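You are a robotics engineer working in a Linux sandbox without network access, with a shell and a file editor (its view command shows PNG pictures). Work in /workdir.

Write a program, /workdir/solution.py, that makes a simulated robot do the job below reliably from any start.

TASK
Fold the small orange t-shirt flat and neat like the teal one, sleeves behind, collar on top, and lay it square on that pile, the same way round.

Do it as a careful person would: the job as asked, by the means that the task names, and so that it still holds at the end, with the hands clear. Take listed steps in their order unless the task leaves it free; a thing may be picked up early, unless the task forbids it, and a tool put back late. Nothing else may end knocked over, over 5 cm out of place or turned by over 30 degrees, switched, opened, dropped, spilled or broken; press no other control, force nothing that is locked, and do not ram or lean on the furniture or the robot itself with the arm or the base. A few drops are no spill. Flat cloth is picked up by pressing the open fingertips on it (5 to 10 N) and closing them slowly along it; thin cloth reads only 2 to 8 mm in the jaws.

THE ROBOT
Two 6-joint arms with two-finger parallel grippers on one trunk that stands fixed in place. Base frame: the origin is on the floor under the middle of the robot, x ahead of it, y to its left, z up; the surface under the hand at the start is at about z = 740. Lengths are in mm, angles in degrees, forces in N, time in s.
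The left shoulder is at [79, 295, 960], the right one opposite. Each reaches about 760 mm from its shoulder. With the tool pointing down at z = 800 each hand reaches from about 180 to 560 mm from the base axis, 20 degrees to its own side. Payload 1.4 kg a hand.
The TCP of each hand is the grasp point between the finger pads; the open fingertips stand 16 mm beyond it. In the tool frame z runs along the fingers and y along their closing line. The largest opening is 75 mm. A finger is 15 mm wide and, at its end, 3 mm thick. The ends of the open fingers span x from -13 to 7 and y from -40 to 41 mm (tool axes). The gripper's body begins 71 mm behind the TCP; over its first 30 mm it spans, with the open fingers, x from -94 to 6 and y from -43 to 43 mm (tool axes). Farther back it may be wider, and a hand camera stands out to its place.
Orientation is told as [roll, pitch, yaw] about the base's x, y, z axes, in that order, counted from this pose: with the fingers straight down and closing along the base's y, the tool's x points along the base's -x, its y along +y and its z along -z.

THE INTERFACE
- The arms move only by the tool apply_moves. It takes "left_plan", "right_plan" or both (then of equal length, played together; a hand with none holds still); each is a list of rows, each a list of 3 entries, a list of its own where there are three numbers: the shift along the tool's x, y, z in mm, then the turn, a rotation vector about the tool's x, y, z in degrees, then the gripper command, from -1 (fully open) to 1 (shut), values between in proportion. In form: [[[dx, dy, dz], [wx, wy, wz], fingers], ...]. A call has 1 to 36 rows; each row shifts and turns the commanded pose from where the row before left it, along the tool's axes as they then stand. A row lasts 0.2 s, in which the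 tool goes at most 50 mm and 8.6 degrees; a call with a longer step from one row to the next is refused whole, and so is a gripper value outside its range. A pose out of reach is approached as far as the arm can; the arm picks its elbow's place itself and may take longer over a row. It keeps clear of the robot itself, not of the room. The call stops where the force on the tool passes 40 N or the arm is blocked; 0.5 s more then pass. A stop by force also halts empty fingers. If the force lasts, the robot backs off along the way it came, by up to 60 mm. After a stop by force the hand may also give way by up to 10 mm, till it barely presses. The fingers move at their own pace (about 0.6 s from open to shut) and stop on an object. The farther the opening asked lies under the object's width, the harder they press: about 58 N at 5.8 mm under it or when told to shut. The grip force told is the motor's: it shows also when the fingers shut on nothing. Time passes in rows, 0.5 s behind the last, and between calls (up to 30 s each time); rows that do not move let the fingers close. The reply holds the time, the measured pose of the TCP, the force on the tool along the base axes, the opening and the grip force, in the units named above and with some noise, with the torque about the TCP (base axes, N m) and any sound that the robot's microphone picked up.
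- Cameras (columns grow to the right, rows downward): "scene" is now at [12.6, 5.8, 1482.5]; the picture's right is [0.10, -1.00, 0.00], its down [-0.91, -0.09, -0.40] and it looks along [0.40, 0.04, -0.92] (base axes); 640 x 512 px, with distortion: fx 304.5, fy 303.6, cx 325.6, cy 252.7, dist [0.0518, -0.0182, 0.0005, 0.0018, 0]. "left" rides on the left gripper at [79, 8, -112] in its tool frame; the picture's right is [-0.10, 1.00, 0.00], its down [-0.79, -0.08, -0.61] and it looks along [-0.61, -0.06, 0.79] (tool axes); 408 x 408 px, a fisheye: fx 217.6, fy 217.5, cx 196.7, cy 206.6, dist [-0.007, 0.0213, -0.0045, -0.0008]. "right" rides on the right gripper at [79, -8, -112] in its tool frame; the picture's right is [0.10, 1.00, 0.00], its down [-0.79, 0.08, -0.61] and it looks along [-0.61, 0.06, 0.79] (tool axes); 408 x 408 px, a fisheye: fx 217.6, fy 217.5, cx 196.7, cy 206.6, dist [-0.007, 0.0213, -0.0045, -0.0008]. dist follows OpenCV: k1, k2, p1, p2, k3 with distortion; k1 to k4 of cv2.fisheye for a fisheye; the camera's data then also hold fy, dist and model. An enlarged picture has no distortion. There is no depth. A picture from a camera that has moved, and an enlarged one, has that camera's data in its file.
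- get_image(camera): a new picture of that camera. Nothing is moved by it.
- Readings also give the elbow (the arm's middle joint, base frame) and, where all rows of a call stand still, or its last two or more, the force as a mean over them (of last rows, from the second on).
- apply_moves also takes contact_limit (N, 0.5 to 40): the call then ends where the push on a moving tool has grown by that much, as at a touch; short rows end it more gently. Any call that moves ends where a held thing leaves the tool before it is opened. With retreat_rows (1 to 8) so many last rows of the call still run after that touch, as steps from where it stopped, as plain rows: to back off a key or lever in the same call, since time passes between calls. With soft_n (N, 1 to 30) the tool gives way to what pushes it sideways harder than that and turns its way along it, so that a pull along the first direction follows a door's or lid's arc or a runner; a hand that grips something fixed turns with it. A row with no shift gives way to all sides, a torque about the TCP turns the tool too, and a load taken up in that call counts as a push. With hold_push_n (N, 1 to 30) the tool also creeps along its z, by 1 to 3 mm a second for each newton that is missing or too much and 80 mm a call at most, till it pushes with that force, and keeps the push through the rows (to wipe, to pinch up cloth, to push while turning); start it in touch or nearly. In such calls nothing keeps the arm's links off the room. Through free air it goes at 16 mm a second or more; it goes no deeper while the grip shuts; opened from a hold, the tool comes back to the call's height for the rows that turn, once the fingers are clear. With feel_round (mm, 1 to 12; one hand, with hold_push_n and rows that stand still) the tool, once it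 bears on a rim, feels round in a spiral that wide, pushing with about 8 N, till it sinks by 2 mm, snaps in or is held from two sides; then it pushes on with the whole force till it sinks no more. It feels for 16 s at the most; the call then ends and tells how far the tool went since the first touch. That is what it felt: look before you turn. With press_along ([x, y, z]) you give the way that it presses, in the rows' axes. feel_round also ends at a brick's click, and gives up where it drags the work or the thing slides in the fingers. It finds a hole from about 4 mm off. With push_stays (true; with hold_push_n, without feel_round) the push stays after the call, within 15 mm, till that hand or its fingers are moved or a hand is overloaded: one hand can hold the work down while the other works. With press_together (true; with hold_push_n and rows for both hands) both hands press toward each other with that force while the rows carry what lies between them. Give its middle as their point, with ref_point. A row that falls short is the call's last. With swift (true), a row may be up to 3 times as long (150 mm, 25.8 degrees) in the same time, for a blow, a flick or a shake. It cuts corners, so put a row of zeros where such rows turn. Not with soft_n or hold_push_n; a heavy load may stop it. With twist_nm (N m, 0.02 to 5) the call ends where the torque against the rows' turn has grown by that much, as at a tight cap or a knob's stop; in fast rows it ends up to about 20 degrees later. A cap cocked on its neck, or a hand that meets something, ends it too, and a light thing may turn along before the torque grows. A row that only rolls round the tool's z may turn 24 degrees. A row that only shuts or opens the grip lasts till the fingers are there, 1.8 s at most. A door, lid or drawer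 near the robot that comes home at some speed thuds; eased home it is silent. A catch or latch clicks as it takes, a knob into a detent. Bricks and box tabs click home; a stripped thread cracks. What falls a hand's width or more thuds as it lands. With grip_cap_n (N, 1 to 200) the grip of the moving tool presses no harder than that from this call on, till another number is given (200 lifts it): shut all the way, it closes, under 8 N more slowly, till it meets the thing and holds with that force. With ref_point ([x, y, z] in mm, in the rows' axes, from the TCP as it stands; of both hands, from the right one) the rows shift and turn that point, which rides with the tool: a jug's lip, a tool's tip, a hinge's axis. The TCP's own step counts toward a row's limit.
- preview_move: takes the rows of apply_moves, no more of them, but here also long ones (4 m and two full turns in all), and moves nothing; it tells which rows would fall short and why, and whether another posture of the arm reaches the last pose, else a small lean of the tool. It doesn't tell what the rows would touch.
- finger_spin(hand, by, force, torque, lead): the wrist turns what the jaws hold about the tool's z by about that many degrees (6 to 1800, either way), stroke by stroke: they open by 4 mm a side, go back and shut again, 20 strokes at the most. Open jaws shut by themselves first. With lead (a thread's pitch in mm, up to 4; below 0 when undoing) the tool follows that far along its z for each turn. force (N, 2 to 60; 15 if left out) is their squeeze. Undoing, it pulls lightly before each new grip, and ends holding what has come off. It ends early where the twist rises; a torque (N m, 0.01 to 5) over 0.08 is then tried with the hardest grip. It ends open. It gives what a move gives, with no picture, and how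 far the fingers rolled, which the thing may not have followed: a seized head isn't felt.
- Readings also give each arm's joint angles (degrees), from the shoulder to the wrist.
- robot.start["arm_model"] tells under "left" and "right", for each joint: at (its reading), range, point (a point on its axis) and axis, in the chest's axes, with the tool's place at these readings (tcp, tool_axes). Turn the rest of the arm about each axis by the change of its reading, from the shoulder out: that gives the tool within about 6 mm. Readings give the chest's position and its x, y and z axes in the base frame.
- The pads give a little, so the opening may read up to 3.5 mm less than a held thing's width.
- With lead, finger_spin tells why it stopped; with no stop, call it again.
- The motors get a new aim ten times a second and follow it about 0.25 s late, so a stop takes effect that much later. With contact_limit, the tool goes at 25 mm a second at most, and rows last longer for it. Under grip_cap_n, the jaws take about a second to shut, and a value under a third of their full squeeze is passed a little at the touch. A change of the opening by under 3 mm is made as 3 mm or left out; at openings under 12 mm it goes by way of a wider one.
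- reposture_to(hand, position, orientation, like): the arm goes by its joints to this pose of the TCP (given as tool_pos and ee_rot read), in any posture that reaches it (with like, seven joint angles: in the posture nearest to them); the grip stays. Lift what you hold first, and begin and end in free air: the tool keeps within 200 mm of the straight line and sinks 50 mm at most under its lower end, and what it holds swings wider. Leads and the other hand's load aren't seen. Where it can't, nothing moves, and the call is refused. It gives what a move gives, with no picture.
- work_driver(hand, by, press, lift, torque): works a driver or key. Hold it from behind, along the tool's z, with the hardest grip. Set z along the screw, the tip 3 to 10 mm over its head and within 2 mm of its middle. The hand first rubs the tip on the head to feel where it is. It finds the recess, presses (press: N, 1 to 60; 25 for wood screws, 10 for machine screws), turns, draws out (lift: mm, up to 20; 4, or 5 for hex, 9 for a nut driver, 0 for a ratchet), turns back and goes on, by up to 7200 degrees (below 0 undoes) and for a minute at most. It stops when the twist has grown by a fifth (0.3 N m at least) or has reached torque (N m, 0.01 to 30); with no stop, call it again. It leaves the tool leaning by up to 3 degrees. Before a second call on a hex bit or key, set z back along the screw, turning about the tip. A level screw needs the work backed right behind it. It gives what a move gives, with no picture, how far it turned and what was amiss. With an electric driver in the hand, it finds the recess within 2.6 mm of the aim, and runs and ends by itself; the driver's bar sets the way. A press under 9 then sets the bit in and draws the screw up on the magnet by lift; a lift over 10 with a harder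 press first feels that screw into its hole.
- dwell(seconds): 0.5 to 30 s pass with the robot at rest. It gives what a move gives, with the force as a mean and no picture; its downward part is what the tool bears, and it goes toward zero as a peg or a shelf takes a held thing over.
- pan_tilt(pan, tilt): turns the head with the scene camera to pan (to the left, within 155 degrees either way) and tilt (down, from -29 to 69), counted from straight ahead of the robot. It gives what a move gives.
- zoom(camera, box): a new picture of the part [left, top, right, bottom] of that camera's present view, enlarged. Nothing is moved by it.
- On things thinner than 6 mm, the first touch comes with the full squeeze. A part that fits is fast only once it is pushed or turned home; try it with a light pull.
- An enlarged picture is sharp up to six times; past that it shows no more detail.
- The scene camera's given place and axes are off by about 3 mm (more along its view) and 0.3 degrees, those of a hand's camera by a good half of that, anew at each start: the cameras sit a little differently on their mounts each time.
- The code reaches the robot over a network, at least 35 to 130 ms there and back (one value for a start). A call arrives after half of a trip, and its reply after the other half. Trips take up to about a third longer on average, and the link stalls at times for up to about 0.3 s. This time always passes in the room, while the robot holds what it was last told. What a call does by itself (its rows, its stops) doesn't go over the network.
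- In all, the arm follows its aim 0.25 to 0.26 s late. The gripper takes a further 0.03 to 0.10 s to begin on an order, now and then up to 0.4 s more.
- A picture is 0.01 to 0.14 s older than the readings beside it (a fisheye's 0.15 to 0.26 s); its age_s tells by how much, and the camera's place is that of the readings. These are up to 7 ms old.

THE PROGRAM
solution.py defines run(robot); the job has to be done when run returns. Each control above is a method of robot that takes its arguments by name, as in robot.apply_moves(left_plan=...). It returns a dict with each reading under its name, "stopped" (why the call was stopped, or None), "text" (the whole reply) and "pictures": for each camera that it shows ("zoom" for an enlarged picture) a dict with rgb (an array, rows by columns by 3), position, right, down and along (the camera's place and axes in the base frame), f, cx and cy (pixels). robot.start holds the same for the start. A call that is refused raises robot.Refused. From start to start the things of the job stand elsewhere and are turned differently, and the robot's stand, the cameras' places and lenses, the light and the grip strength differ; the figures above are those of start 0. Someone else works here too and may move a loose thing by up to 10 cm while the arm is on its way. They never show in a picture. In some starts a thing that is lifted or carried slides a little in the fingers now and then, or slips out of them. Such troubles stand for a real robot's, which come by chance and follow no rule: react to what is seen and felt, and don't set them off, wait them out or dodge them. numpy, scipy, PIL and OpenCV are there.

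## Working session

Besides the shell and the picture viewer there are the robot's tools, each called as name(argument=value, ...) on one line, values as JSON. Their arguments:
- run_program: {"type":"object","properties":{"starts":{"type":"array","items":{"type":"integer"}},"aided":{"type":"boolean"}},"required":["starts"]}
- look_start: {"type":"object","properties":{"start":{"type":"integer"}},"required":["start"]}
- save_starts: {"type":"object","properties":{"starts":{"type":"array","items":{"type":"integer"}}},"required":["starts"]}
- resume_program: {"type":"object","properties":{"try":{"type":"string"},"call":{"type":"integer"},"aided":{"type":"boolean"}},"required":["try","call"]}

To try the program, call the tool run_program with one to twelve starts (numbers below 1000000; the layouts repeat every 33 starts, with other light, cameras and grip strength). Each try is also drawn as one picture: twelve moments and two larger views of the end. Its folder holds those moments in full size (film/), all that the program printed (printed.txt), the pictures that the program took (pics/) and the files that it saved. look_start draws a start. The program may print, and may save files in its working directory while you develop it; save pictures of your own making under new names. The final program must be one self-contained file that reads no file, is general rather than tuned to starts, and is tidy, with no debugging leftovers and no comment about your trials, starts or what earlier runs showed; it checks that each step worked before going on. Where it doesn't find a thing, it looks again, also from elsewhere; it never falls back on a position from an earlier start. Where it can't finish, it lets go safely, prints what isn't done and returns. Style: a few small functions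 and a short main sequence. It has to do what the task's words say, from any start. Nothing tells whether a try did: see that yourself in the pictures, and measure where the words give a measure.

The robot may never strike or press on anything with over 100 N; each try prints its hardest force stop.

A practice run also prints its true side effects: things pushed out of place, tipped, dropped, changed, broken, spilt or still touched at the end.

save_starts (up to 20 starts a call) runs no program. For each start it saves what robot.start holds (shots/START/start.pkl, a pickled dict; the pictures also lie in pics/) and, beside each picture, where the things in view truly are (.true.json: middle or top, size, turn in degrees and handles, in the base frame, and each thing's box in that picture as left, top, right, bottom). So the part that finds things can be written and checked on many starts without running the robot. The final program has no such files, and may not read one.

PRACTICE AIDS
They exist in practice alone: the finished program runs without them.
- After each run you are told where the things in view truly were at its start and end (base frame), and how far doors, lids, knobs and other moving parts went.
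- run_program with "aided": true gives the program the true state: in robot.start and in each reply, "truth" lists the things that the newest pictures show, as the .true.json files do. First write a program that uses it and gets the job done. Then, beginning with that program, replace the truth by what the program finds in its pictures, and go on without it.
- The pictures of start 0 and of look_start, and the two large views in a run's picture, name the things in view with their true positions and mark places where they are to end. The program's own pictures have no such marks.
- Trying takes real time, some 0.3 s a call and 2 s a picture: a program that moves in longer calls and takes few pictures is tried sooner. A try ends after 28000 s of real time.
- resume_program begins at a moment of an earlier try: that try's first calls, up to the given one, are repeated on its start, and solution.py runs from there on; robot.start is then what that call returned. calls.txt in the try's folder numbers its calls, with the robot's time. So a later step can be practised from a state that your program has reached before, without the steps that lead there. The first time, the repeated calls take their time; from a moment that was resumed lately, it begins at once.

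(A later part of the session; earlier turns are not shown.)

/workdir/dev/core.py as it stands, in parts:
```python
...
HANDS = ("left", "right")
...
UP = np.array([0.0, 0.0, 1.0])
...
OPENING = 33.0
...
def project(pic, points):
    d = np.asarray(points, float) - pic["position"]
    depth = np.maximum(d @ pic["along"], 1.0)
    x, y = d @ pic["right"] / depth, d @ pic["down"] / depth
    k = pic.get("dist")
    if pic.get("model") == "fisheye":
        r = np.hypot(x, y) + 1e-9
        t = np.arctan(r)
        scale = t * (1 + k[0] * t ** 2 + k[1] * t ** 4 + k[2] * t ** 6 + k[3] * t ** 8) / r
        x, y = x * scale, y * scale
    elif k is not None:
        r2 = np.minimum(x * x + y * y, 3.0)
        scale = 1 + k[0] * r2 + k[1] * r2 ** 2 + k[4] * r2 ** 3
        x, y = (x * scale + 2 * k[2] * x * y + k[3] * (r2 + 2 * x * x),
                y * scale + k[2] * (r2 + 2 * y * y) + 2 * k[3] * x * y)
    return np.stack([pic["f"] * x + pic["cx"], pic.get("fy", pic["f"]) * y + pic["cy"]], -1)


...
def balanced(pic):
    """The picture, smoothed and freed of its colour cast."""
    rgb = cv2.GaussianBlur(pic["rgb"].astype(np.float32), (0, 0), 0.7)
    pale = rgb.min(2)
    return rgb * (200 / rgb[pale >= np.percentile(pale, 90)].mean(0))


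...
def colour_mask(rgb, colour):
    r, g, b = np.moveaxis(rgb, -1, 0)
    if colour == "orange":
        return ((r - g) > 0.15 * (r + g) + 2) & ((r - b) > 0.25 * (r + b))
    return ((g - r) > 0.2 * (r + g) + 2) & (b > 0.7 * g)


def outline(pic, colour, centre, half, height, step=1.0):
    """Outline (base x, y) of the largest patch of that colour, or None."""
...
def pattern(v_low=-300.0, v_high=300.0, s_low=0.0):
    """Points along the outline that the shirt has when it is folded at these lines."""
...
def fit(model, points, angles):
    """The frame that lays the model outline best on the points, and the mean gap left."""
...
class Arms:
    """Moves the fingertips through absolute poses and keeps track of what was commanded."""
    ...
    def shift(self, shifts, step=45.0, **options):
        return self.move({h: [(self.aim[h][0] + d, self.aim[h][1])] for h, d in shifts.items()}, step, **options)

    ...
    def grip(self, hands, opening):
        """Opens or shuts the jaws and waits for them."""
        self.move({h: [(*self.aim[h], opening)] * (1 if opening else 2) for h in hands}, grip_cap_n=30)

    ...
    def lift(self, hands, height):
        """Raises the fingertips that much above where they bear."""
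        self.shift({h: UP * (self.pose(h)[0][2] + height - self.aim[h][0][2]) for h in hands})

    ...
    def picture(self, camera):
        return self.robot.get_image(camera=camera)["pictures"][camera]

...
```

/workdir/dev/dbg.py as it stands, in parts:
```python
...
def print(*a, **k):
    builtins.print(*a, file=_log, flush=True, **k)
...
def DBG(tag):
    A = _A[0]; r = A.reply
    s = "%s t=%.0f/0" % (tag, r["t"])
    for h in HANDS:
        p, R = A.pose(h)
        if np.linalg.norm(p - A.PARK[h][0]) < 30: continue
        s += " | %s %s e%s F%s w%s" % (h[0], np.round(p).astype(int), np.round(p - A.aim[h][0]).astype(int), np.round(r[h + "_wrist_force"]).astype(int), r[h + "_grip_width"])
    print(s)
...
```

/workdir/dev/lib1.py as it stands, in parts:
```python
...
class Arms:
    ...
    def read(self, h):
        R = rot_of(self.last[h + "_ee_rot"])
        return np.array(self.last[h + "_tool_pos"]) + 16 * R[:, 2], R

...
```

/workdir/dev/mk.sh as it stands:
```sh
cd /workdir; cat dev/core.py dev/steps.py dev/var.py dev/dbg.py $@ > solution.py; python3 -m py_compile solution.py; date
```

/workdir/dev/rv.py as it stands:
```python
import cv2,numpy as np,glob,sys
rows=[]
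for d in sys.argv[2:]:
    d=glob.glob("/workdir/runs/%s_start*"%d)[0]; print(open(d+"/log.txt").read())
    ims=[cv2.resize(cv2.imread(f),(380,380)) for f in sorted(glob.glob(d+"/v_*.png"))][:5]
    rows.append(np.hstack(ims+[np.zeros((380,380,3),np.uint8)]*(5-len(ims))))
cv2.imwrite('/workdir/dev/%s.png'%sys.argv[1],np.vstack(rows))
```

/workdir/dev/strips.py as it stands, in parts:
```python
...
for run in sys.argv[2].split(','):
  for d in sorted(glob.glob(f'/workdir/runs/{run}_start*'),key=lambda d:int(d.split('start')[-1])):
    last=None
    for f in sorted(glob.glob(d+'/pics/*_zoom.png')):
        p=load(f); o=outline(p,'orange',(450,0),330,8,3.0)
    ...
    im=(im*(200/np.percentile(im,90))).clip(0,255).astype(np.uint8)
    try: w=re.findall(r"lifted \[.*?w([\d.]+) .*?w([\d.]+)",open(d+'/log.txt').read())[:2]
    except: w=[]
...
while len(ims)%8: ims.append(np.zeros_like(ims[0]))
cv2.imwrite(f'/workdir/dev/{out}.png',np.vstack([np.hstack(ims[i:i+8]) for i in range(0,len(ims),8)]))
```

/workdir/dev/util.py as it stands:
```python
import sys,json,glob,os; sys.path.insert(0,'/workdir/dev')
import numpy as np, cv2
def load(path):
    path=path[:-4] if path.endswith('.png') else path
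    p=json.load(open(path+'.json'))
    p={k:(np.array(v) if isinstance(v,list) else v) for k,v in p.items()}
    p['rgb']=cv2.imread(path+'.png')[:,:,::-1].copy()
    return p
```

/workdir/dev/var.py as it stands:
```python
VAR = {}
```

View /workdir/dev/a.png

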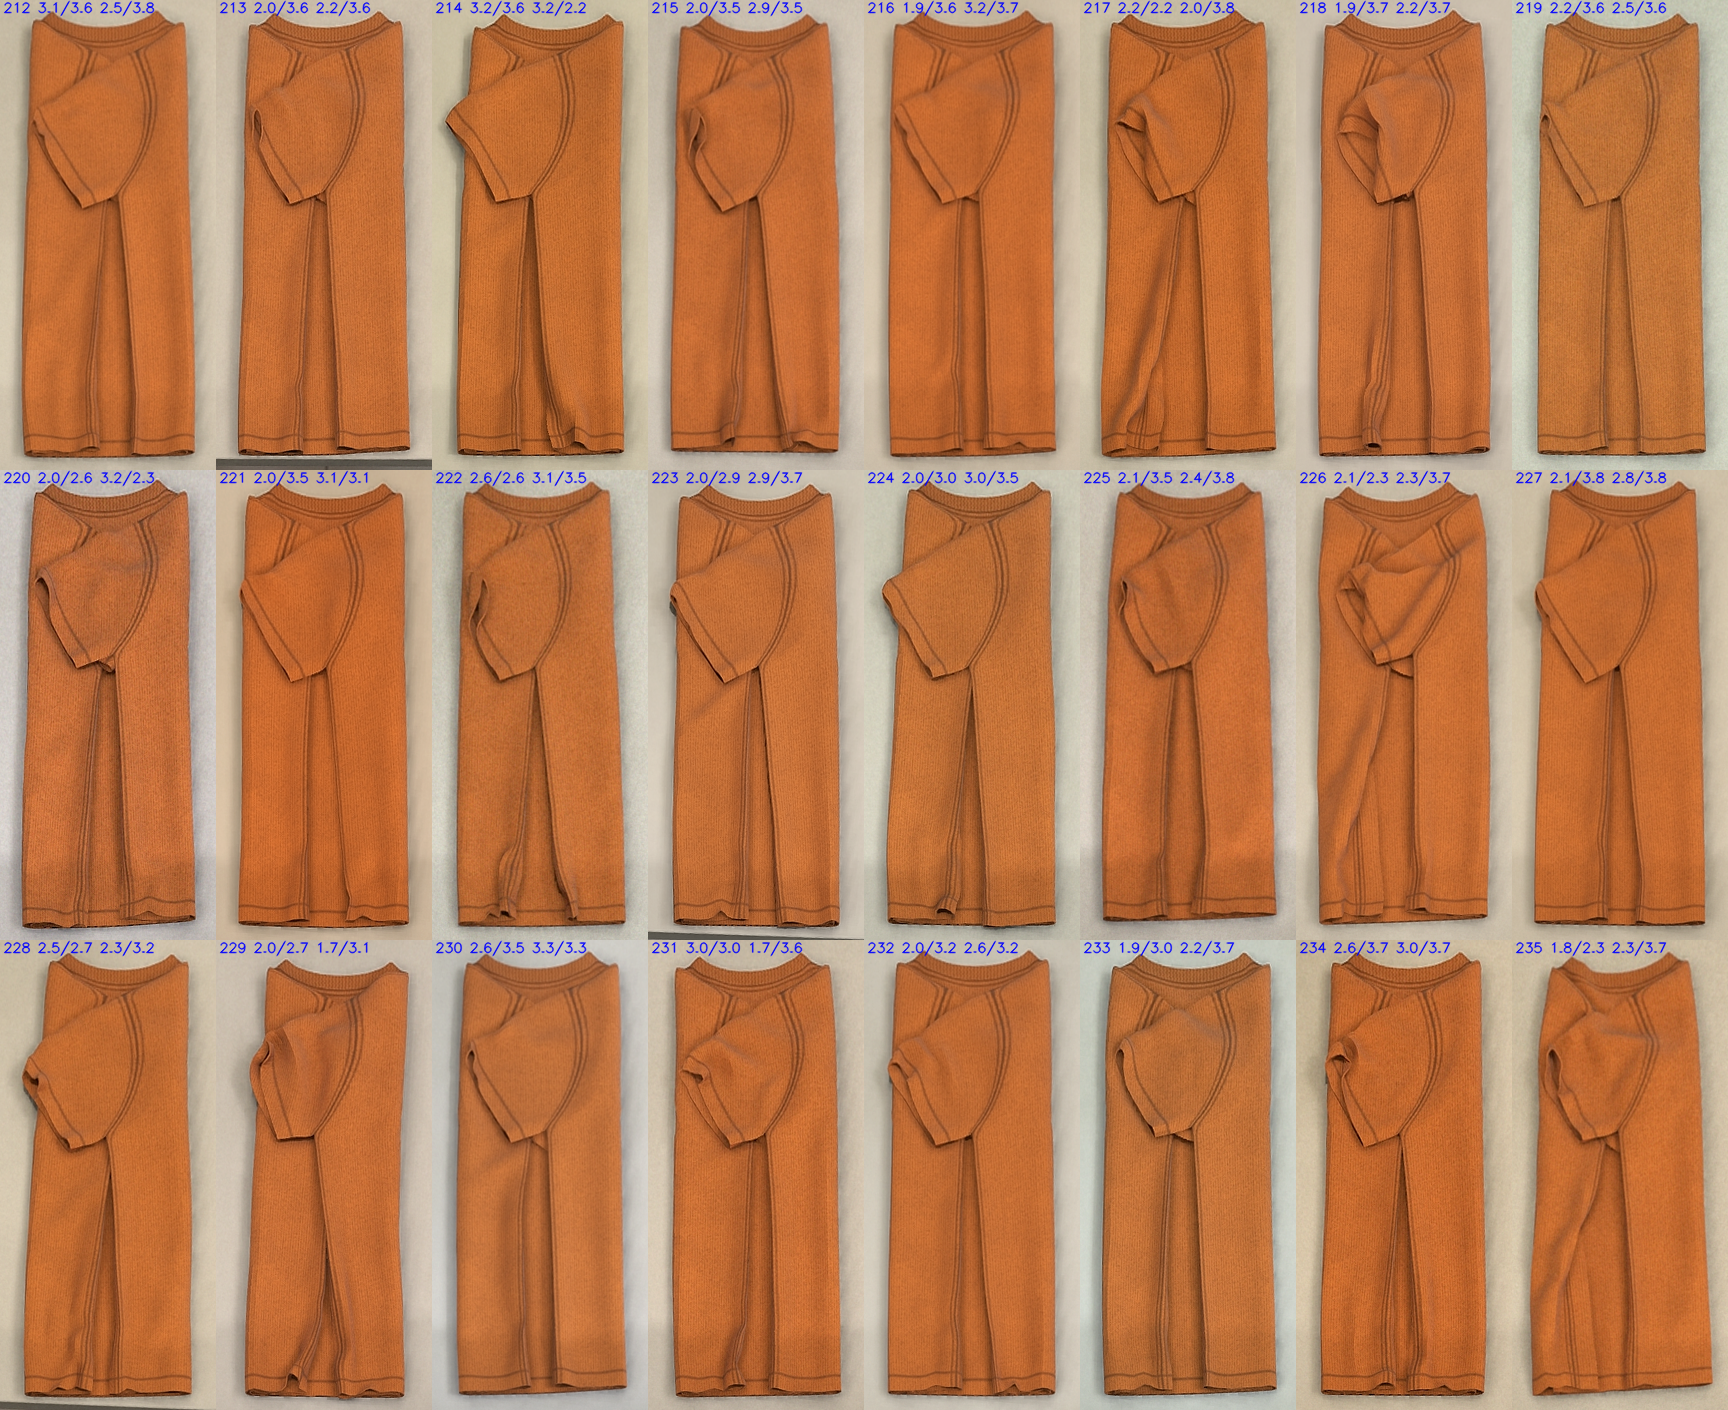

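```bash
cd /workdir/dev; cat > first.py <<'E'
# usage: first.py out runs : the shirt after the first fold
from util import *
from core import *
import re
out=sys.argv[1]; ims=[]
for run in sys.argv[2].split(','):
  for d in sorted(glob.glob(f'/workdir/runs/{run}_start*'),key=lambda d:int(d.split('start')[-1])):
    last=None
    for f in sorted(glob.glob(d+'/pics/*_zoom.png')):
        p=load(f); o=outline(p,'orange',(450,50),400,4,3.0)
        if o is None: continue
        e=np.ptp(o,axis=0)
        if 300<e[0]<400 and e[1]>400: last=(p,o); break
    if last is None: continue
    p,o=last; F,_=fit(pattern(v_high=83),o,[90])
    s,v=np.meshgrid(np.linspace(460,-10,470),np.linspace(108,-108,216),indexing='ij')
    P=F.origin+s[...,None]*F.s+v[...,None]*F.v+7*UP
    uv=project(p,P).astype(np.float32)
    im=cv2.remap(p['rgb'],uv[...,0],uv[...,1],cv2.INTER_CUBIC)[...,::-1].astype(float)
    im=(im*(200/np.percentile(im,90))).clip(0,255).astype(np.uint8)
    try: w=re.findall(r"lifted \[.*?w([\d.]+) .*?w([\d.]+)",open(d+'/log.txt').read())[:1]
    except: w=[]
    cv2.putText(im,d.split('start')[-1]+" "+" ".join("/".join(x) for x in w),(3,12),0,0.45,(255,0,0),1,cv2.LINE_AA); ims.append(im)
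while len(ims)%8: ims.append(np.zeros_like(ims[0]))
cv2.imwrite(f'/workdir/dev/{out}.png',np.vstack([np.hstack(ims[i:i+8]) for i in range(0,len(ims),8)]))
E
python3 first.py a 064,065
cat > hempin.py <<'E'
# usage: hempin.py out runs n hand: the hand's last picture before the n-th pinch closes
from util import *
from core import *
import re
out=sys.argv[1]; n=int(sys.argv[3]); hand=sys.argv[4]; ims=[]
for run in sys.argv[2].split(','):
  for d in sorted(glob.glob(f'/workdir/runs/{run}_start*'),key=lambda d:int(d.split('start')[-1])):
    L=open(d+'/log.txt').read().split("\n"); k=0; cnt=0; last=None; w=None
    for l in L:
        if l.startswith("pressed {'%s'"%hand): cnt+=1; last=l.split('}')[0].split(':')[1]
        if l.startswith("lifted"):
            if k==n: w=re.findall(r"w([\d.]+)",l)[hand=="right"]; break
            k+=1
    fs=[f for f in sorted(glob.glob(d+'/pics/*_%s.png'%hand)) if not f.split('/')[-1].startswith('000')]
    # only asked-for pictures: those that follow no scene picture of the same call
    fs=[f for f in fs if load(f)['position'][2]<900]
    p=load(fs[cnt-1]); im=p['rgb'][120:250,110:290][...,::-1].astype(float)
    im=cv2.resize((im*(200/np.percentile(im,90))).clip(0,255).astype(np.uint8),None,fx=1.6,fy=1.6,interpolation=cv2.INTER_CUBIC)
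    cv2.putText(im,d.split('start')[-1]+" w"+w+last,(3,12),0,0.45,(255,0,0),1,cv2.LINE_AA); ims.append(im)
while len(ims)%6: ims.append(np.zeros_like(ims[0]))
cv2.imwrite(f'/workdir/dev/{out}.png',np.vstack([np.hstack(ims[i:i+6]) for i in range(0,len(ims),6)]))
E
python3 hempin.py b 064,065 0 right
```

```text
(no output)
```

View /workdir/dev/a.png

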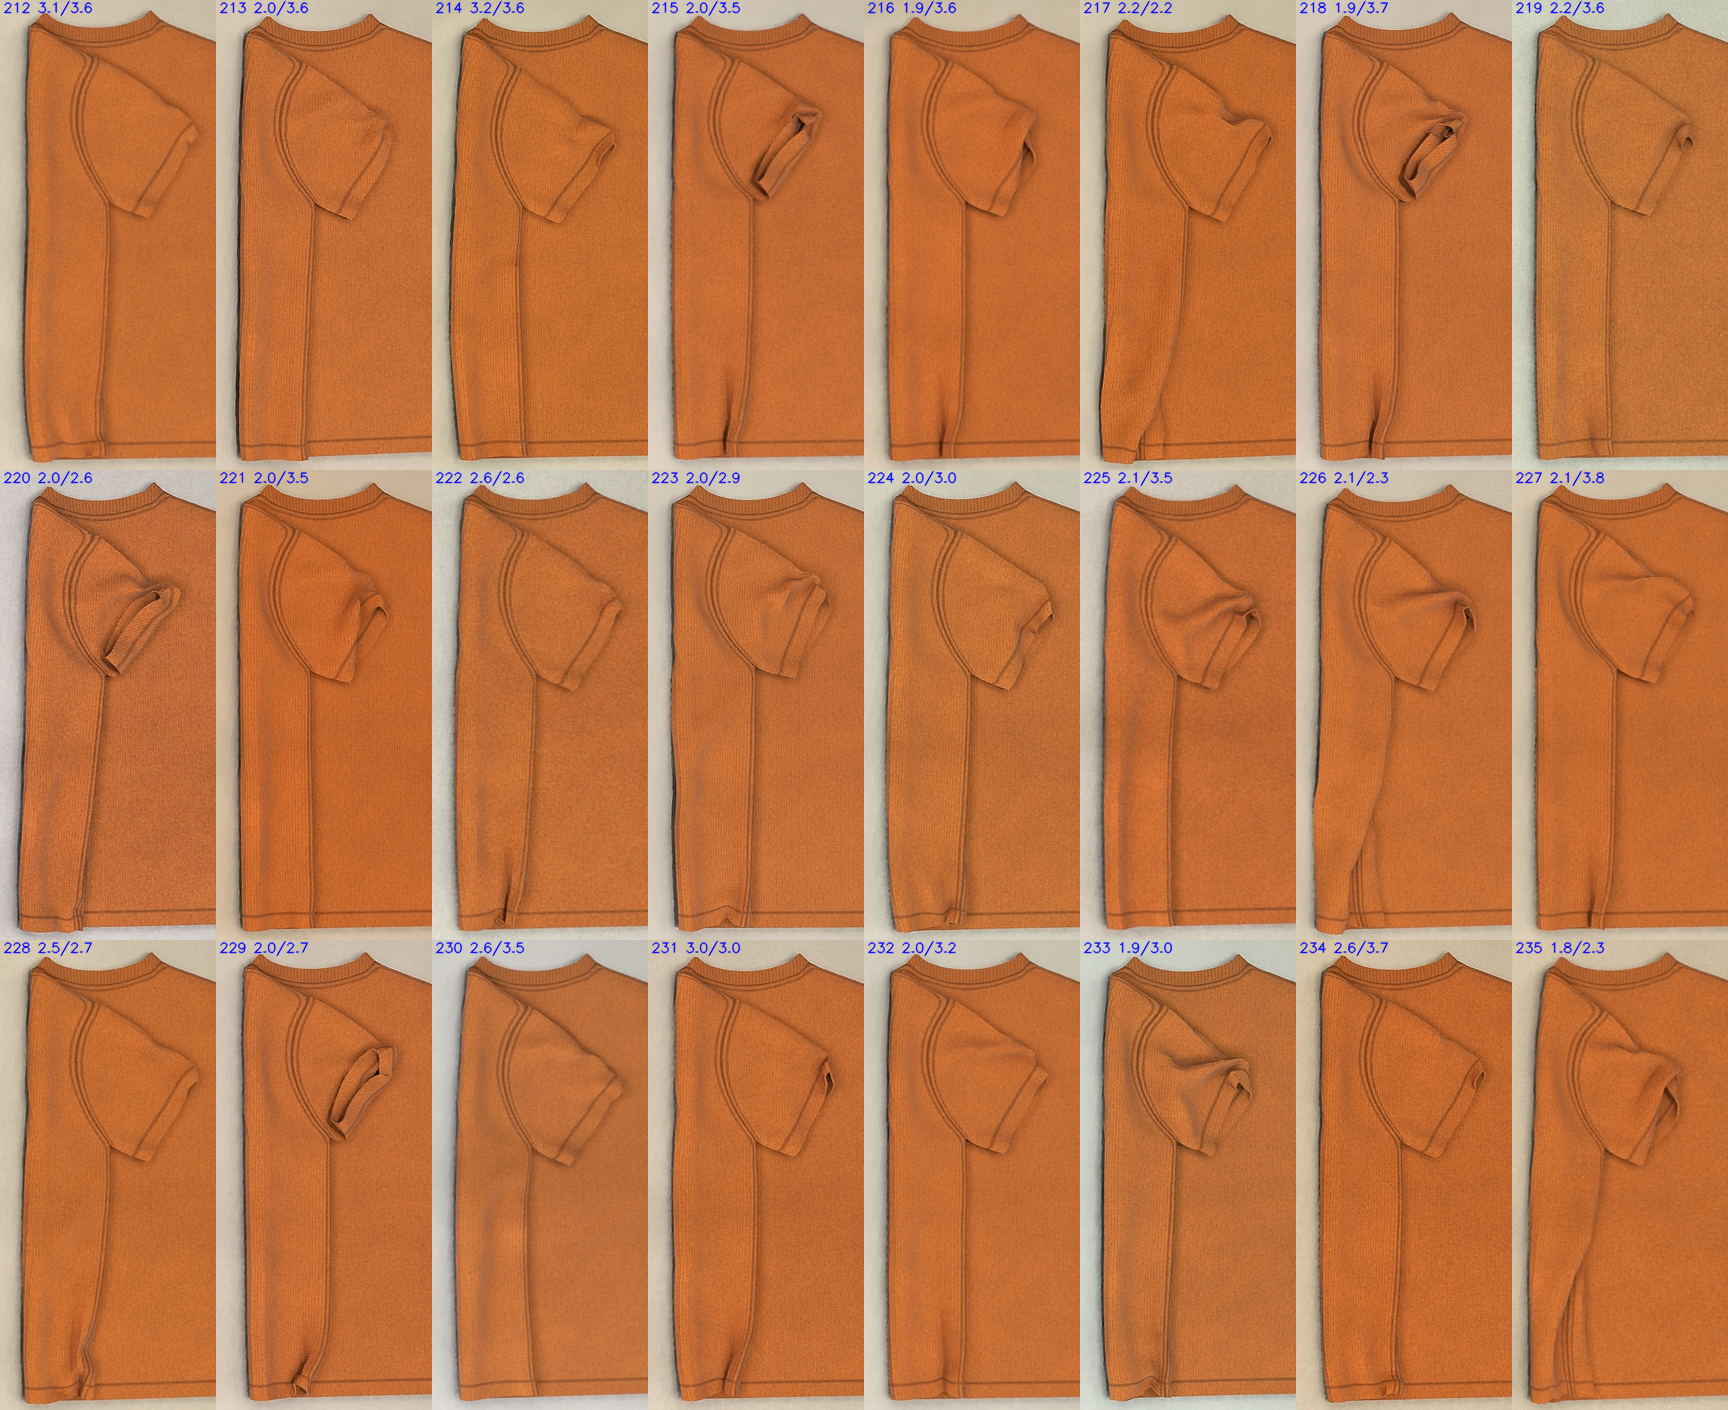

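View /workdir/dev/b.png

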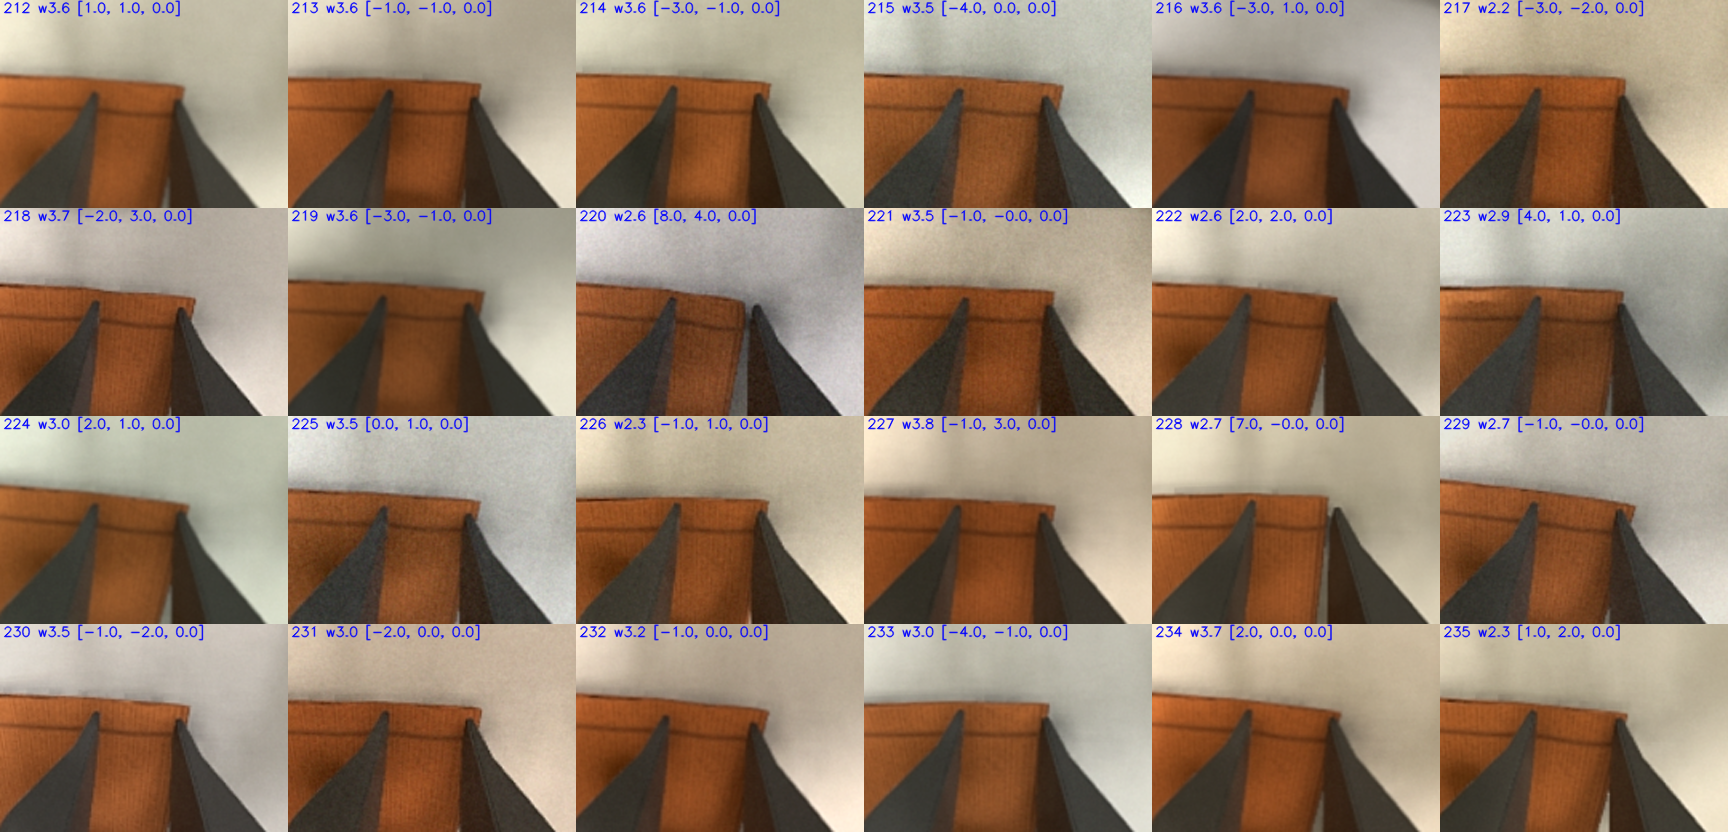

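```bash
cd /workdir/dev; cat > over.py <<'E'
# cloth beyond the outer fingertip against the width pinched
from util import *
from core import *
import re,pickle,os
from multiprocessing import Pool
def tips(p):
    rgb=balanced(p); cloth=colour_mask(rgb,'orange'); g=rgb.mean(2)
    dark=(~cloth)&(g<100)&((rgb[...,0]-rgb[...,2])<30)
    return rgb,cloth,dark
def job(d):
    out=[]
    try: L=open(d+'/log.txt').read().split("\n")
    except: return out
    for hand in HANDS:
        fs=[f for f in sorted(glob.glob(d+'/pics/*_%s.png'%hand)) if not f.split('/')[-1].startswith('000')]
        import json
        fs=[f for f in fs if load(f)['position'][2]<900]
        cnt=0; nfold=0; last=None
        for l in L:
            if l.startswith("pressed {'%s'"%hand): cnt+=1; last=l
            if l.startswith("over"): nfold+=1
            if l.startswith("lifted") and nfold<2 and cnt and cnt<=len(fs):
                w=re.findall(r"w([\d.]+)",l)
                if len(w)==2: out.append((d,hand,nfold,float(w[hand=="right"]),fs[cnt-1],last,l))
    return out
if __name__=="__main__":
    ds=[d for r in sys.argv[1:] for d in sorted(glob.glob(f'/workdir/runs/{r}_start*'))]
    R=sum(Pool(4).map(job,ds),[]); pickle.dump(R,open('over.pkl','wb')); print(len(R))
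E
python3 over.py 061 062 063 064 065; for r in 061 062 063 064; do grep -n "HEM_INSET\|CUFF" dbg_$r.py | head -2; grep -n '"right": (hem\|depth = ' steps_$r.py; done; head -1 ../runs/06[123]_start*/log.txt | grep "{" | sort | uniq -c; cat util.py
```

```text
210
139:    depth = np.max(side * local[:, 1]) - CFG['cuff']
141:    spots = {"left": ((cuff.min() + cuff.max()) / 2, depth), "right": (hem + 14, seam - 9)}
138:    depth = np.max(side * local[:, 1]) - CFG['cuff']
140:    spots = {"left": ((cuff.min() + cuff.max()) / 2, depth), "right": (hem + 14, seam - 9)}
143:    depth = np.max(side * local[:, 1]) - CFG['cuff']
145:    spots = {"left": ((cuff.min() + cuff.max()) / 2 + CFG["ds"], depth), "right": (hem + 14, seam - 9)}
5:HEM_INSET, LOWER_HALF, SHORT, SKEW, STAGE, STOP = 4, 208, 22, 35, 0, 0
142:    depth = np.max(side * local[:, 1]) - 5
144:    spots = {"left": ((cuff.min() + cuff.max()) / 2, depth), "right": (hem + 14, seam - HEM_INSET)}
      4 {'cuff': 1, 'ds': 0}
      4 {'cuff': 10, 'ds': 7}
      4 {'cuff': 6, 'ds': 0}
      6 {'wipe': 45}
     18 {}
import sys,json,glob,os; sys.path.insert(0,'/workdir/dev')
import numpy as np, cv2
def load(path):
    path=path[:-4] if path.endswith('.png') else path
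    p=json.load(open(path+'.json'))
    p={k:(np.array(v) if isinstance(v,list) else v) for k,v in p.items()}
    p['rgb']=cv2.imread(path+'.png')[:,:,::-1].copy()
    return p
```

```bash
cd /workdir/dev; cat > over2.py <<'E'
from util import *
from core import *
import pickle,re
R=pickle.load(open('over.pkl','rb'))
C={'left':np.array([[-0.10,1,0],[-0.79,-0.08,-0.61],[-0.61,-0.06,0.79]]),'right':np.array([[0.10,1,0],[-0.79,0.08,-0.61],[-0.61,0.06,0.79]])}
res=[]
for d,hand,n,w,f,last,l in R:
    p=load(f); rgb=balanced(p)
    Rm=np.array([p['right'],p['down'],p['along']]).T@np.linalg.inv(C[hand].T); u,_,vt=np.linalg.svd(Rm); Rm=u@vt
    tip=p['position']-Rm@[79,8 if hand=='left' else -8,-112]+16*Rm[:,2]
    # picture in the plane through the tips: a along the closing line, b up the picture
    a,b=np.meshgrid(np.arange(-45,45,0.25),np.arange(25,-12,-0.25))
    P=tip+a[...,None]*Rm[:,1]-b[...,None]*p['down']
    uv=project(p,P).astype(np.float32); im=cv2.remap(rgb,uv[...,0],uv[...,1],cv2.INTER_CUBIC)
    cloth=colour_mask(im,'orange'); ref=np.median(im[cloth][:,0]) if cloth.any() else 150
    dark=(im[...,0]<0.62*ref)&(~cloth|(im[...,0]<0.5*ref))
    dark=cv2.morphologyEx(dark.astype(np.uint8),cv2.MORPH_OPEN,np.ones((5,5)))
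    nlab,lab=cv2.connectedComponents(dark); T=[]
    for sg in (-1,1):
        ids=[i for i in np.unique(lab[-1][(sg*a[0]>12)&(sg*a[0]<30)]) if i]
        m=np.isin(lab,ids)&(sg*a>8)&(sg*a<28)
        if not m.any(): break
        top=b[m].max(); T.append((a[m&(b>top-1.5)].mean(),top))
    if len(T)<2: continue
    outward=np.array([-1,0,0]) if n==0 else np.array([1,0,0]); sg=int(np.sign(Rm[:,1]@outward)); ta,tb=T[sg>0]
    band=cloth&(b>tb-(0 if hand=='right' else 6))&(b<tb+(4 if hand=='right' else 8))
    over=(sg*a[band]).max()-sg*ta if band.any() else np.nan
    miss=[float(x) for x in re.findall(r"-?\d+\.\d",last.split('}')[0])]
    F=re.findall(r"F\[([^\]]*)\]",last); F=[int(x) for x in F[hand=='right'].split()] if len(F)==2 else [0,0,0]
    tilt=np.degrees(Rm[2,1])*sg
    res.append((hand,n,w,over,(T[0][0]+T[1][0])/2,(T[0][1]+T[1][1])/2,T[1][0]-T[0][0],d.split('/')[-1],miss,F[2],tilt))
pickle.dump(res,open('over2.pkl','wb'))
for hand in HANDS:
  for n in (0,1):
    r=sorted([x for x in res if x[0]==hand and x[1]==n],key=lambda x:x[3])
    print(hand,n,'tip centre %.1f sd %.1f  up %.1f sd %.1f span %.1f sd %.1f'%tuple(f([x[i] for x in r]) for i in (4,5,6) for f in (np.mean,np.std)))
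    print('  ',' '.join('%.1f:%.1f'%(x[3],x[2]) for x in r))
E
python3 over2.py
```

```text
left 0 tip centre -1.0 sd 1.2  up 4.9 sd 1.1 span 37.3 sd 0.8
   -2.9:2.0 -2.2:2.4 -2.0:2.0 -1.9:2.2 -1.8:1.6 -1.8:2.5 -1.7:2.6 -1.6:1.9 -1.6:1.8 -1.5:2.1 -1.5:1.9 -1.5:3.2 -1.4:2.1 -1.3:2.0 -1.1:2.6 -0.9:2.0 -0.9:2.0 -0.9:1.9 -0.6:2.1 -0.6:2.0 -0.3:2.5 -0.3:2.0 -0.1:2.2 -0.0:2.0 0.2:3.1 0.4:2.0 0.8:1.9 1.2:3.1 1.6:2.0 1.8:2.3 3.6:3.4 4.1:3.0 4.2:3.4 4.3:2.6 5.8:1.4 6.2:2.0 6.6:2.0 7.6:2.0 8.2:2.5 8.4:2.0 9.5:2.5 9.7:2.3 9.8:3.4 10.0:2.7 10.1:2.8 10.1:2.3 10.8:2.0 10.8:2.4 11.0:2.5 11.0:1.9 11.1:2.7 11.1:2.7 11.3:2.1 11.5:1.9 11.6:2.7 12.3:2.8 13.2:1.8 13.3:1.8 13.9:2.3 14.0:0.5 14.0:2.0 16.3:0.0
left 1 tip centre -2.0 sd 1.3  up 5.3 sd 1.2 span 38.2 sd 2.2
   -11.4:2.0 -6.0:2.3 -4.6:3.2 -4.1:2.1 -3.8:2.9 -3.8:3.1 -3.7:2.0 -3.7:2.5 -3.5:2.0 -3.4:2.0 -3.4:3.1 -3.3:3.2 -3.3:2.9 -3.1:2.3 -3.0:2.4 -3.0:2.1 -2.9:2.1 -2.9:2.9 -2.9:3.0 -2.7:2.8 -2.7:2.2 -2.7:3.0 -2.6:1.9 -2.4:3.3 -2.3:1.7 -2.2:2.3 -2.2:1.7 -2.1:3.0 -1.9:2.2 -1.4:2.3 -0.9:3.1 -0.6:2.5 -0.5:2.3 -0.4:3.2 0.3:2.7 0.3:3.2 0.4:2.2 0.8:2.6 1.4:2.7 1.6:2.0 1.8:2.8 2.0:3.4 2.6:3.4 2.6:2.7 3.0:3.4 3.4:3.0 3.6:3.6 3.7:2.0 4.3:3.2 4.7:3.1 4.9:3.2 5.0:2.9 5.0:2.2 5.2:3.1 5.6:1.9 5.7:2.8 5.8:3.1 5.9:2.8 7.0:1.8 7.6:2.6 8.6:2.6 8.8:2.9 9.3:0.0 10.3:0.0 11.5:0.0 13.9:0.0 14.1:2.7 14.2:0.0
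right 0 tip centre 0.1 sd 1.2  up 4.5 sd 1.1 span 37.8 sd 0.5
   -6.9:2.6 -4.6:2.7 -3.7:3.6 -2.6:3.2 0.4:2.6 1.6:3.6 2.0:2.3 2.2:3.7 2.5:3.0 3.5:3.5 4.4:3.6 4.6:3.6 5.6:3.2 5.6:3.7 7.5:2.2 11.4:3.7 nan:3.6 8.4:2.4 nan:2.9 -0.1:2.9 0.3:3.0 0.6:2.2 1.2:3.5 1.6:3.6 2.5:2.3 3.7:3.5 4.3:3.8 4.6:3.0 5.7:3.6 6.2:2.7 6.7:3.5 10.6:3.7 13.5:3.2 nan:3.2
right 1 tip centre -0.0 sd 1.2  up 4.6 sd 1.2 span 37.7 sd 0.6
   -19.2:3.4 -13.4:1.7 -5.2:3.2 -4.4:3.6 -3.9:33.0 -3.9:2.9 -3.3:3.1 -3.3:3.5 -2.8:3.7 -2.3:3.8 -2.2:3.8 -2.2:3.8 -2.0:3.7 -1.7:3.8 -1.7:0.0 -1.7:3.2 -1.6:3.7 -1.1:3.5 -0.4:3.1 -0.2:3.6 -0.0:3.5 0.2:3.7 0.2:2.2 0.4:2.3 0.7:3.3 1.7:3.7 2.4:3.7 2.7:3.7 4.5:3.6 23.3:0.0 23.3:2.1 24.2:3.2 25.3:3.1 25.4:3.4 25.6:2.7 25.7:3.5 25.9:3.5 26.0:3.7 26.4:3.1 26.4:3.7 26.5:3.7 26.7:3.6 26.7:3.6 27.1:3.5 28.6:3.5 nan:3.6
```

```bash
cd /workdir/runs; for d in 065_start235 065_start226 064_start217; do echo $d; grep -m1 lifted $d/log.txt | cut -c1-30; t=$(grep -m1 lifted $d/log.txt | sed 's/.*t=\([0-9]*\).*/\1/'); awk -v t=$t '$2>t-9 && $2<t+2' $d/calls.txt; done
```

```text
065_start235
lifted [0. 0.] t=73/0 | l [235
53 64.8 s apply_moves
54 65.8 s apply_moves
55 66.6 s apply_moves
56 66.8 s get_image
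57 67.0 s get_image
58 69.9 s apply_moves
59 72.6 s apply_moves
60 73.4 s apply_moves
065_start226
lifted [0. 0.] t=54/0 | l [248
42 45.7 s apply_moves
43 46.5 s apply_moves
44 47.2 s apply_moves
45 47.3 s get_image
46 47.5 s get_image
47 50.3 s apply_moves
48 53.0 s apply_moves
49 53.7 s apply_moves
064_start217
lifted [0. 0.] t=56/0 | l [263
42 47.3 s apply_moves
43 48.3 s apply_moves
44 49.1 s apply_moves
45 49.2 s get_image
46 52.3 s apply_moves
47 55.1 s apply_moves
48 56.1 s apply_moves
```

```bash
cd /workdir/dev; cat > exp_re.py <<'E'
def run(robot):
    arms = Arms(robot)
    for h in HANDS: arms.aim[h] = (arms.aim[h][0] - 13 * UP, arms.aim[h][1])
    n = [0]
    def shot(h):
        cv2.imwrite("v_%d.png" % n[0], arms.picture(h)["rgb"][100:280, 110:290, ::-1]); n[0] += 1
    DBG("start")
    for h in HANDS[::-1]:
        shot(h)
        for more in (0, 3, 3):
            arms.grip([h], OPENING)
            if more: arms.shift({h: -more * UP}, step=12)
            if not more: shot(h)
            arms.grip([h], 0); DBG("%s more %d" % (h, more))
        shot(h)
    arms.lift(HANDS, 14); DBG("lifted")
E
sed -i 's/\[:5\]/[:6]/; s/(5-len/(6-len/; s/380/300/g' rv.py; bash mk.sh dev/exp_re.py
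```

```text
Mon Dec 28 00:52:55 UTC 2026
```

resume_program(try="065_start235", call=59)

```text
start 235: the program ran to its end; ended at 100 s after 23 calls; force stops 0; side effects: child tee is still touched; picture: runs/069_start235/film.png
truly, at the start (base frame, mm): small orange t-shirt middle [452.0, 44.0, 742.0], its own corners (two of the hem, then the upper outer ends) [[659.0, 240.0, 742.0], [704.0, -90.0, 742.0], [372.0, -221.0, 743.0], [304.0, 279.0, 743.0]], the middle of its top edge [251.0, 17.0, 742.0], 100% lying open; folded teal t-shirt middle [392.0, -375.0, 771.0], turned 91.0 degrees; folded yellow t-shirt middle [381.0, -368.0, 750.0], turned 89.0 degrees
truly, at the end (base frame, mm): small orange t-shirt middle [465.0, 62.0, 743.0], its own corners (two of the hem, then the upper outer ends) [[641.0, -158.0, 742.0], [345.0, -175.0, 750.0], [242.0, 167.0, 753.0], [710.0, 189.0, 742.0]], the middle of its top edge [454.0, 262.0, 742.0], 100% lying open; folded yellow t-shirt middle [381.0, -368.0, 750.0], turned 89.0 degrees; folded teal t-shirt middle [392.0, -375.0, 771.0], turned 91.0 degrees
```

resume_program(try="065_start226", call=48)

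```text
start 226: the program ran to its end; ended at 80 s after 23 calls; force stops 0; side effects: child tee is still touched; picture: runs/070_start226/film.png
truly, at the start (base frame, mm): small orange t-shirt middle [407.0, 50.0, 742.0], its own corners (two of the hem, then the upper outer ends) [[602.0, 258.0, 742.0], [666.0, -69.0, 742.0], [343.0, -220.0, 743.0], [245.0, 275.0, 743.0]], the middle of its top edge [208.0, 10.0, 742.0], 100% lying open; folded teal t-shirt middle [328.0, -395.0, 771.0], turned 77.0 degrees; folded yellow t-shirt middle [320.0, -383.0, 750.0], turned 75.0 degrees
truly, at the end (base frame, mm): small orange t-shirt middle [491.0, 54.0, 743.0], its own corners (two of the hem, then the upper outer ends) [[681.0, -155.0, 742.0], [383.0, -189.0, 751.0], [260.0, 143.0, 750.0], [728.0, 196.0, 742.0]], the middle of its top edge [468.0, 253.0, 742.0], 100% lying open; folded yellow t-shirt middle [320.0, -383.0, 750.0], turned 75.0 degrees; folded teal t-shirt middle [328.0, -395.0, 771.0], turned 77.0 degrees
```

resume_program(try="064_start217", call=47)

```text
start 217: the program ran to its end; ended at 83 s after 23 calls; force stops 0; side effects: child tee is still touched; picture: runs/071_start217/film.png
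truly, at the start (base frame, mm): small orange t-shirt middle [440.0, 53.0, 742.0], its own corners (two of the hem, then the upper outer ends) [[666.0, 226.0, 742.0], [677.0, -107.0, 742.0], [333.0, -203.0, 743.0], [317.0, 301.0, 743.0]], the middle of its top edge [237.0, 46.0, 742.0], 100% lying open; folded teal t-shirt middle [355.0, -374.0, 771.0], turned 115.0 degrees; folded yellow t-shirt middle [343.0, -369.0, 750.0], turned 113.0 degrees
truly, at the end (base frame, mm): small orange t-shirt middle [484.0, 59.0, 743.0], its own corners (two of the hem, then the upper outer ends) [[661.0, -161.0, 742.0], [353.0, -180.0, 742.0], [260.0, 164.0, 752.0], [729.0, 184.0, 742.0]], the middle of its top edge [474.0, 258.0, 742.0], 100% lying open; folded yellow t-shirt middle [343.0, -369.0, 750.0], turned 113.0 degrees; folded teal t-shirt middle [355.0, -374.0, 771.0], turned 115.0 degrees
```

```bash
cd /workdir/dev; python3 rv.py a 069 070 071
```

```text
{}
start t=73/0 | l [238 136 743] e[ 0  0 13] F[-1  0 11] w2.1 | r [ 351 -154  743] e[ 0  0 13] F[0 0 9] w2.3
right more 0 t=77/0 | l [238 136 743] e[ 0  0 13] F[-1  0 11] w2.1 | r [ 353 -154  743] e[ 2  0 13] F[ 0 -2  7] w2.3
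right more 3 t=81/0 | l [238 136 743] e[ 0  0 13] F[ 0 -1 12] w2.1 | r [ 354 -153  743] e[ 3  0 16] F[ 0 -1  8] w2.3
right more 3 t=86/0 | l [238 136 743] e[ 0  0 13] F[-1 -1 11] w2.1 | r [ 357 -154  743] e[ 5 -1 19] F[ 0  1 12] w2.5
left more 0 t=90/0 | l [239 137 743] e[ 0  1 13] F[ 0 -1 11] w2.1 | r [ 357 -154  743] e[ 5 -1 19] F[ 1 -1 12] w2.5
left more 3 t=95/0 | l [239 138 742] e[ 1  2 15] F[-1  0 12] w2.1 | r [ 357 -154  743] e[ 5 -1 19] F[ 0  0 12] w2.5
left more 3 t=99/0 | l [239 139 742] e[ 0  3 18] F[-1 -1 15] w2.3 | r [ 357 -154  743] e[ 5 -1 19] F[ 1  0 10] w2.5
lifted t=100/0 | l [235 138 757] e[-3  2  1] F[ 0 -1 -1] w2.1 | r [ 342 -158  752] e[-9 -5 -5] F[ 2  2 -2] w2.5

{}
start t=53/0 | l [254 133 740] e[ 0  0 13] F[ 0  1 12] w2.1 | r [ 393 -166  744] e[ 0  0 13] F[2 1 9] w2.3
right more 0 t=57/0 | l [255 133 740] e[ 0  0 13] F[-1  0 11] w2.1 | r [ 395 -167  744] e[ 1 -1 13] F[1 1 9] w2.3
right more 3 t=61/0 | l [255 133 740] e[ 0  0 13] F[ 0  0 12] w2.1 | r [ 399 -167  744] e[ 6 -1 16] F[ 0  0 10] w2.5
right more 3 t=66/0 | l [255 133 740] e[ 0  0 13] F[ 0  0 12] w2.1 | r [ 402 -168  744] e[ 8 -2 19] F[ 2  1 12] w2.8
left more 0 t=70/0 | l [254 134 740] e[ 0  1 13] F[1 1 9] w2.1 | r [ 402 -168  744] e[ 8 -2 19] F[ 1  0 11] w2.8
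left more 3 t=74/0 | l [254 135 739] e[ 0  2 16] F[-2  0 14] w2.1 | r [ 402 -168  744] e[ 8 -2 19] F[ 1  0 12] w2.8
left more 3 t=79/0 | l [256 135 739] e[ 2  2 18] F[-1  0 17] w2.1 | r [ 402 -168  744] e[ 8 -2 19] F[ 1  1 12] w2.8
lifted t=80/0 | l [249 136 751] e[-5  2 -2] F[ 1 -2 -1] w2.1 | r [ 384 -169  748] e[-10  -3  -9] F[ 2  1 -1] w2.8

{}
start t=55/0 | l [268 148 744] e[ 0  0 13] F[-3 -1 12] w2.5 | r [ 374 -163  740] e[ 0  0 13] F[-1  0 10] w2.2
right more 0 t=59/0 | l [268 148 744] e[ 0  0 13] F[-2  0 12] w2.5 | r [ 379 -163  740] e[ 5  1 13] F[-1  0  9] w2.2
right more 3 t=64/0 | l [268 148 744] e[ 0  0 13] F[-1 -1 12] w2.5 | r [ 381 -162  740] e[ 7  2 16] F[ 0  1 12] w2.2
right more 3 t=68/0 | l [268 148 744] e[ 0  0 13] F[-1 -1 12] w2.5 | r [ 386 -162  740] e[12  2 19] F[-2  0 11] w2.2
left more 0 t=73/0 | l [271 148 744] e[ 3  0 13] F[-1  0 13] w3.0 | r [ 386 -162  740] e[12  2 19] F[-1  0 12] w2.2
left more 3 t=77/0 | l [272 148 744] e[ 4  0 16] F[-2  0 15] w2.5 | r [ 386 -162  740] e[12  2 19] F[ 0  0 13] w2.2
left more 3 t=82/0 | l [274 148 743] e[ 5  0 19] F[ 0  0 18] w2.8 | r [ 386 -162  740] e[12  2 19] F[-1 -1 13] w2.2
lifted t=83/0 | l [264 151 755] e[-4  3 -3] F[ 1 -1 -2] w2.5 | r [ 367 -167  745] e[-7 -3 -9] F[ 1  2 -2] w2.0
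```

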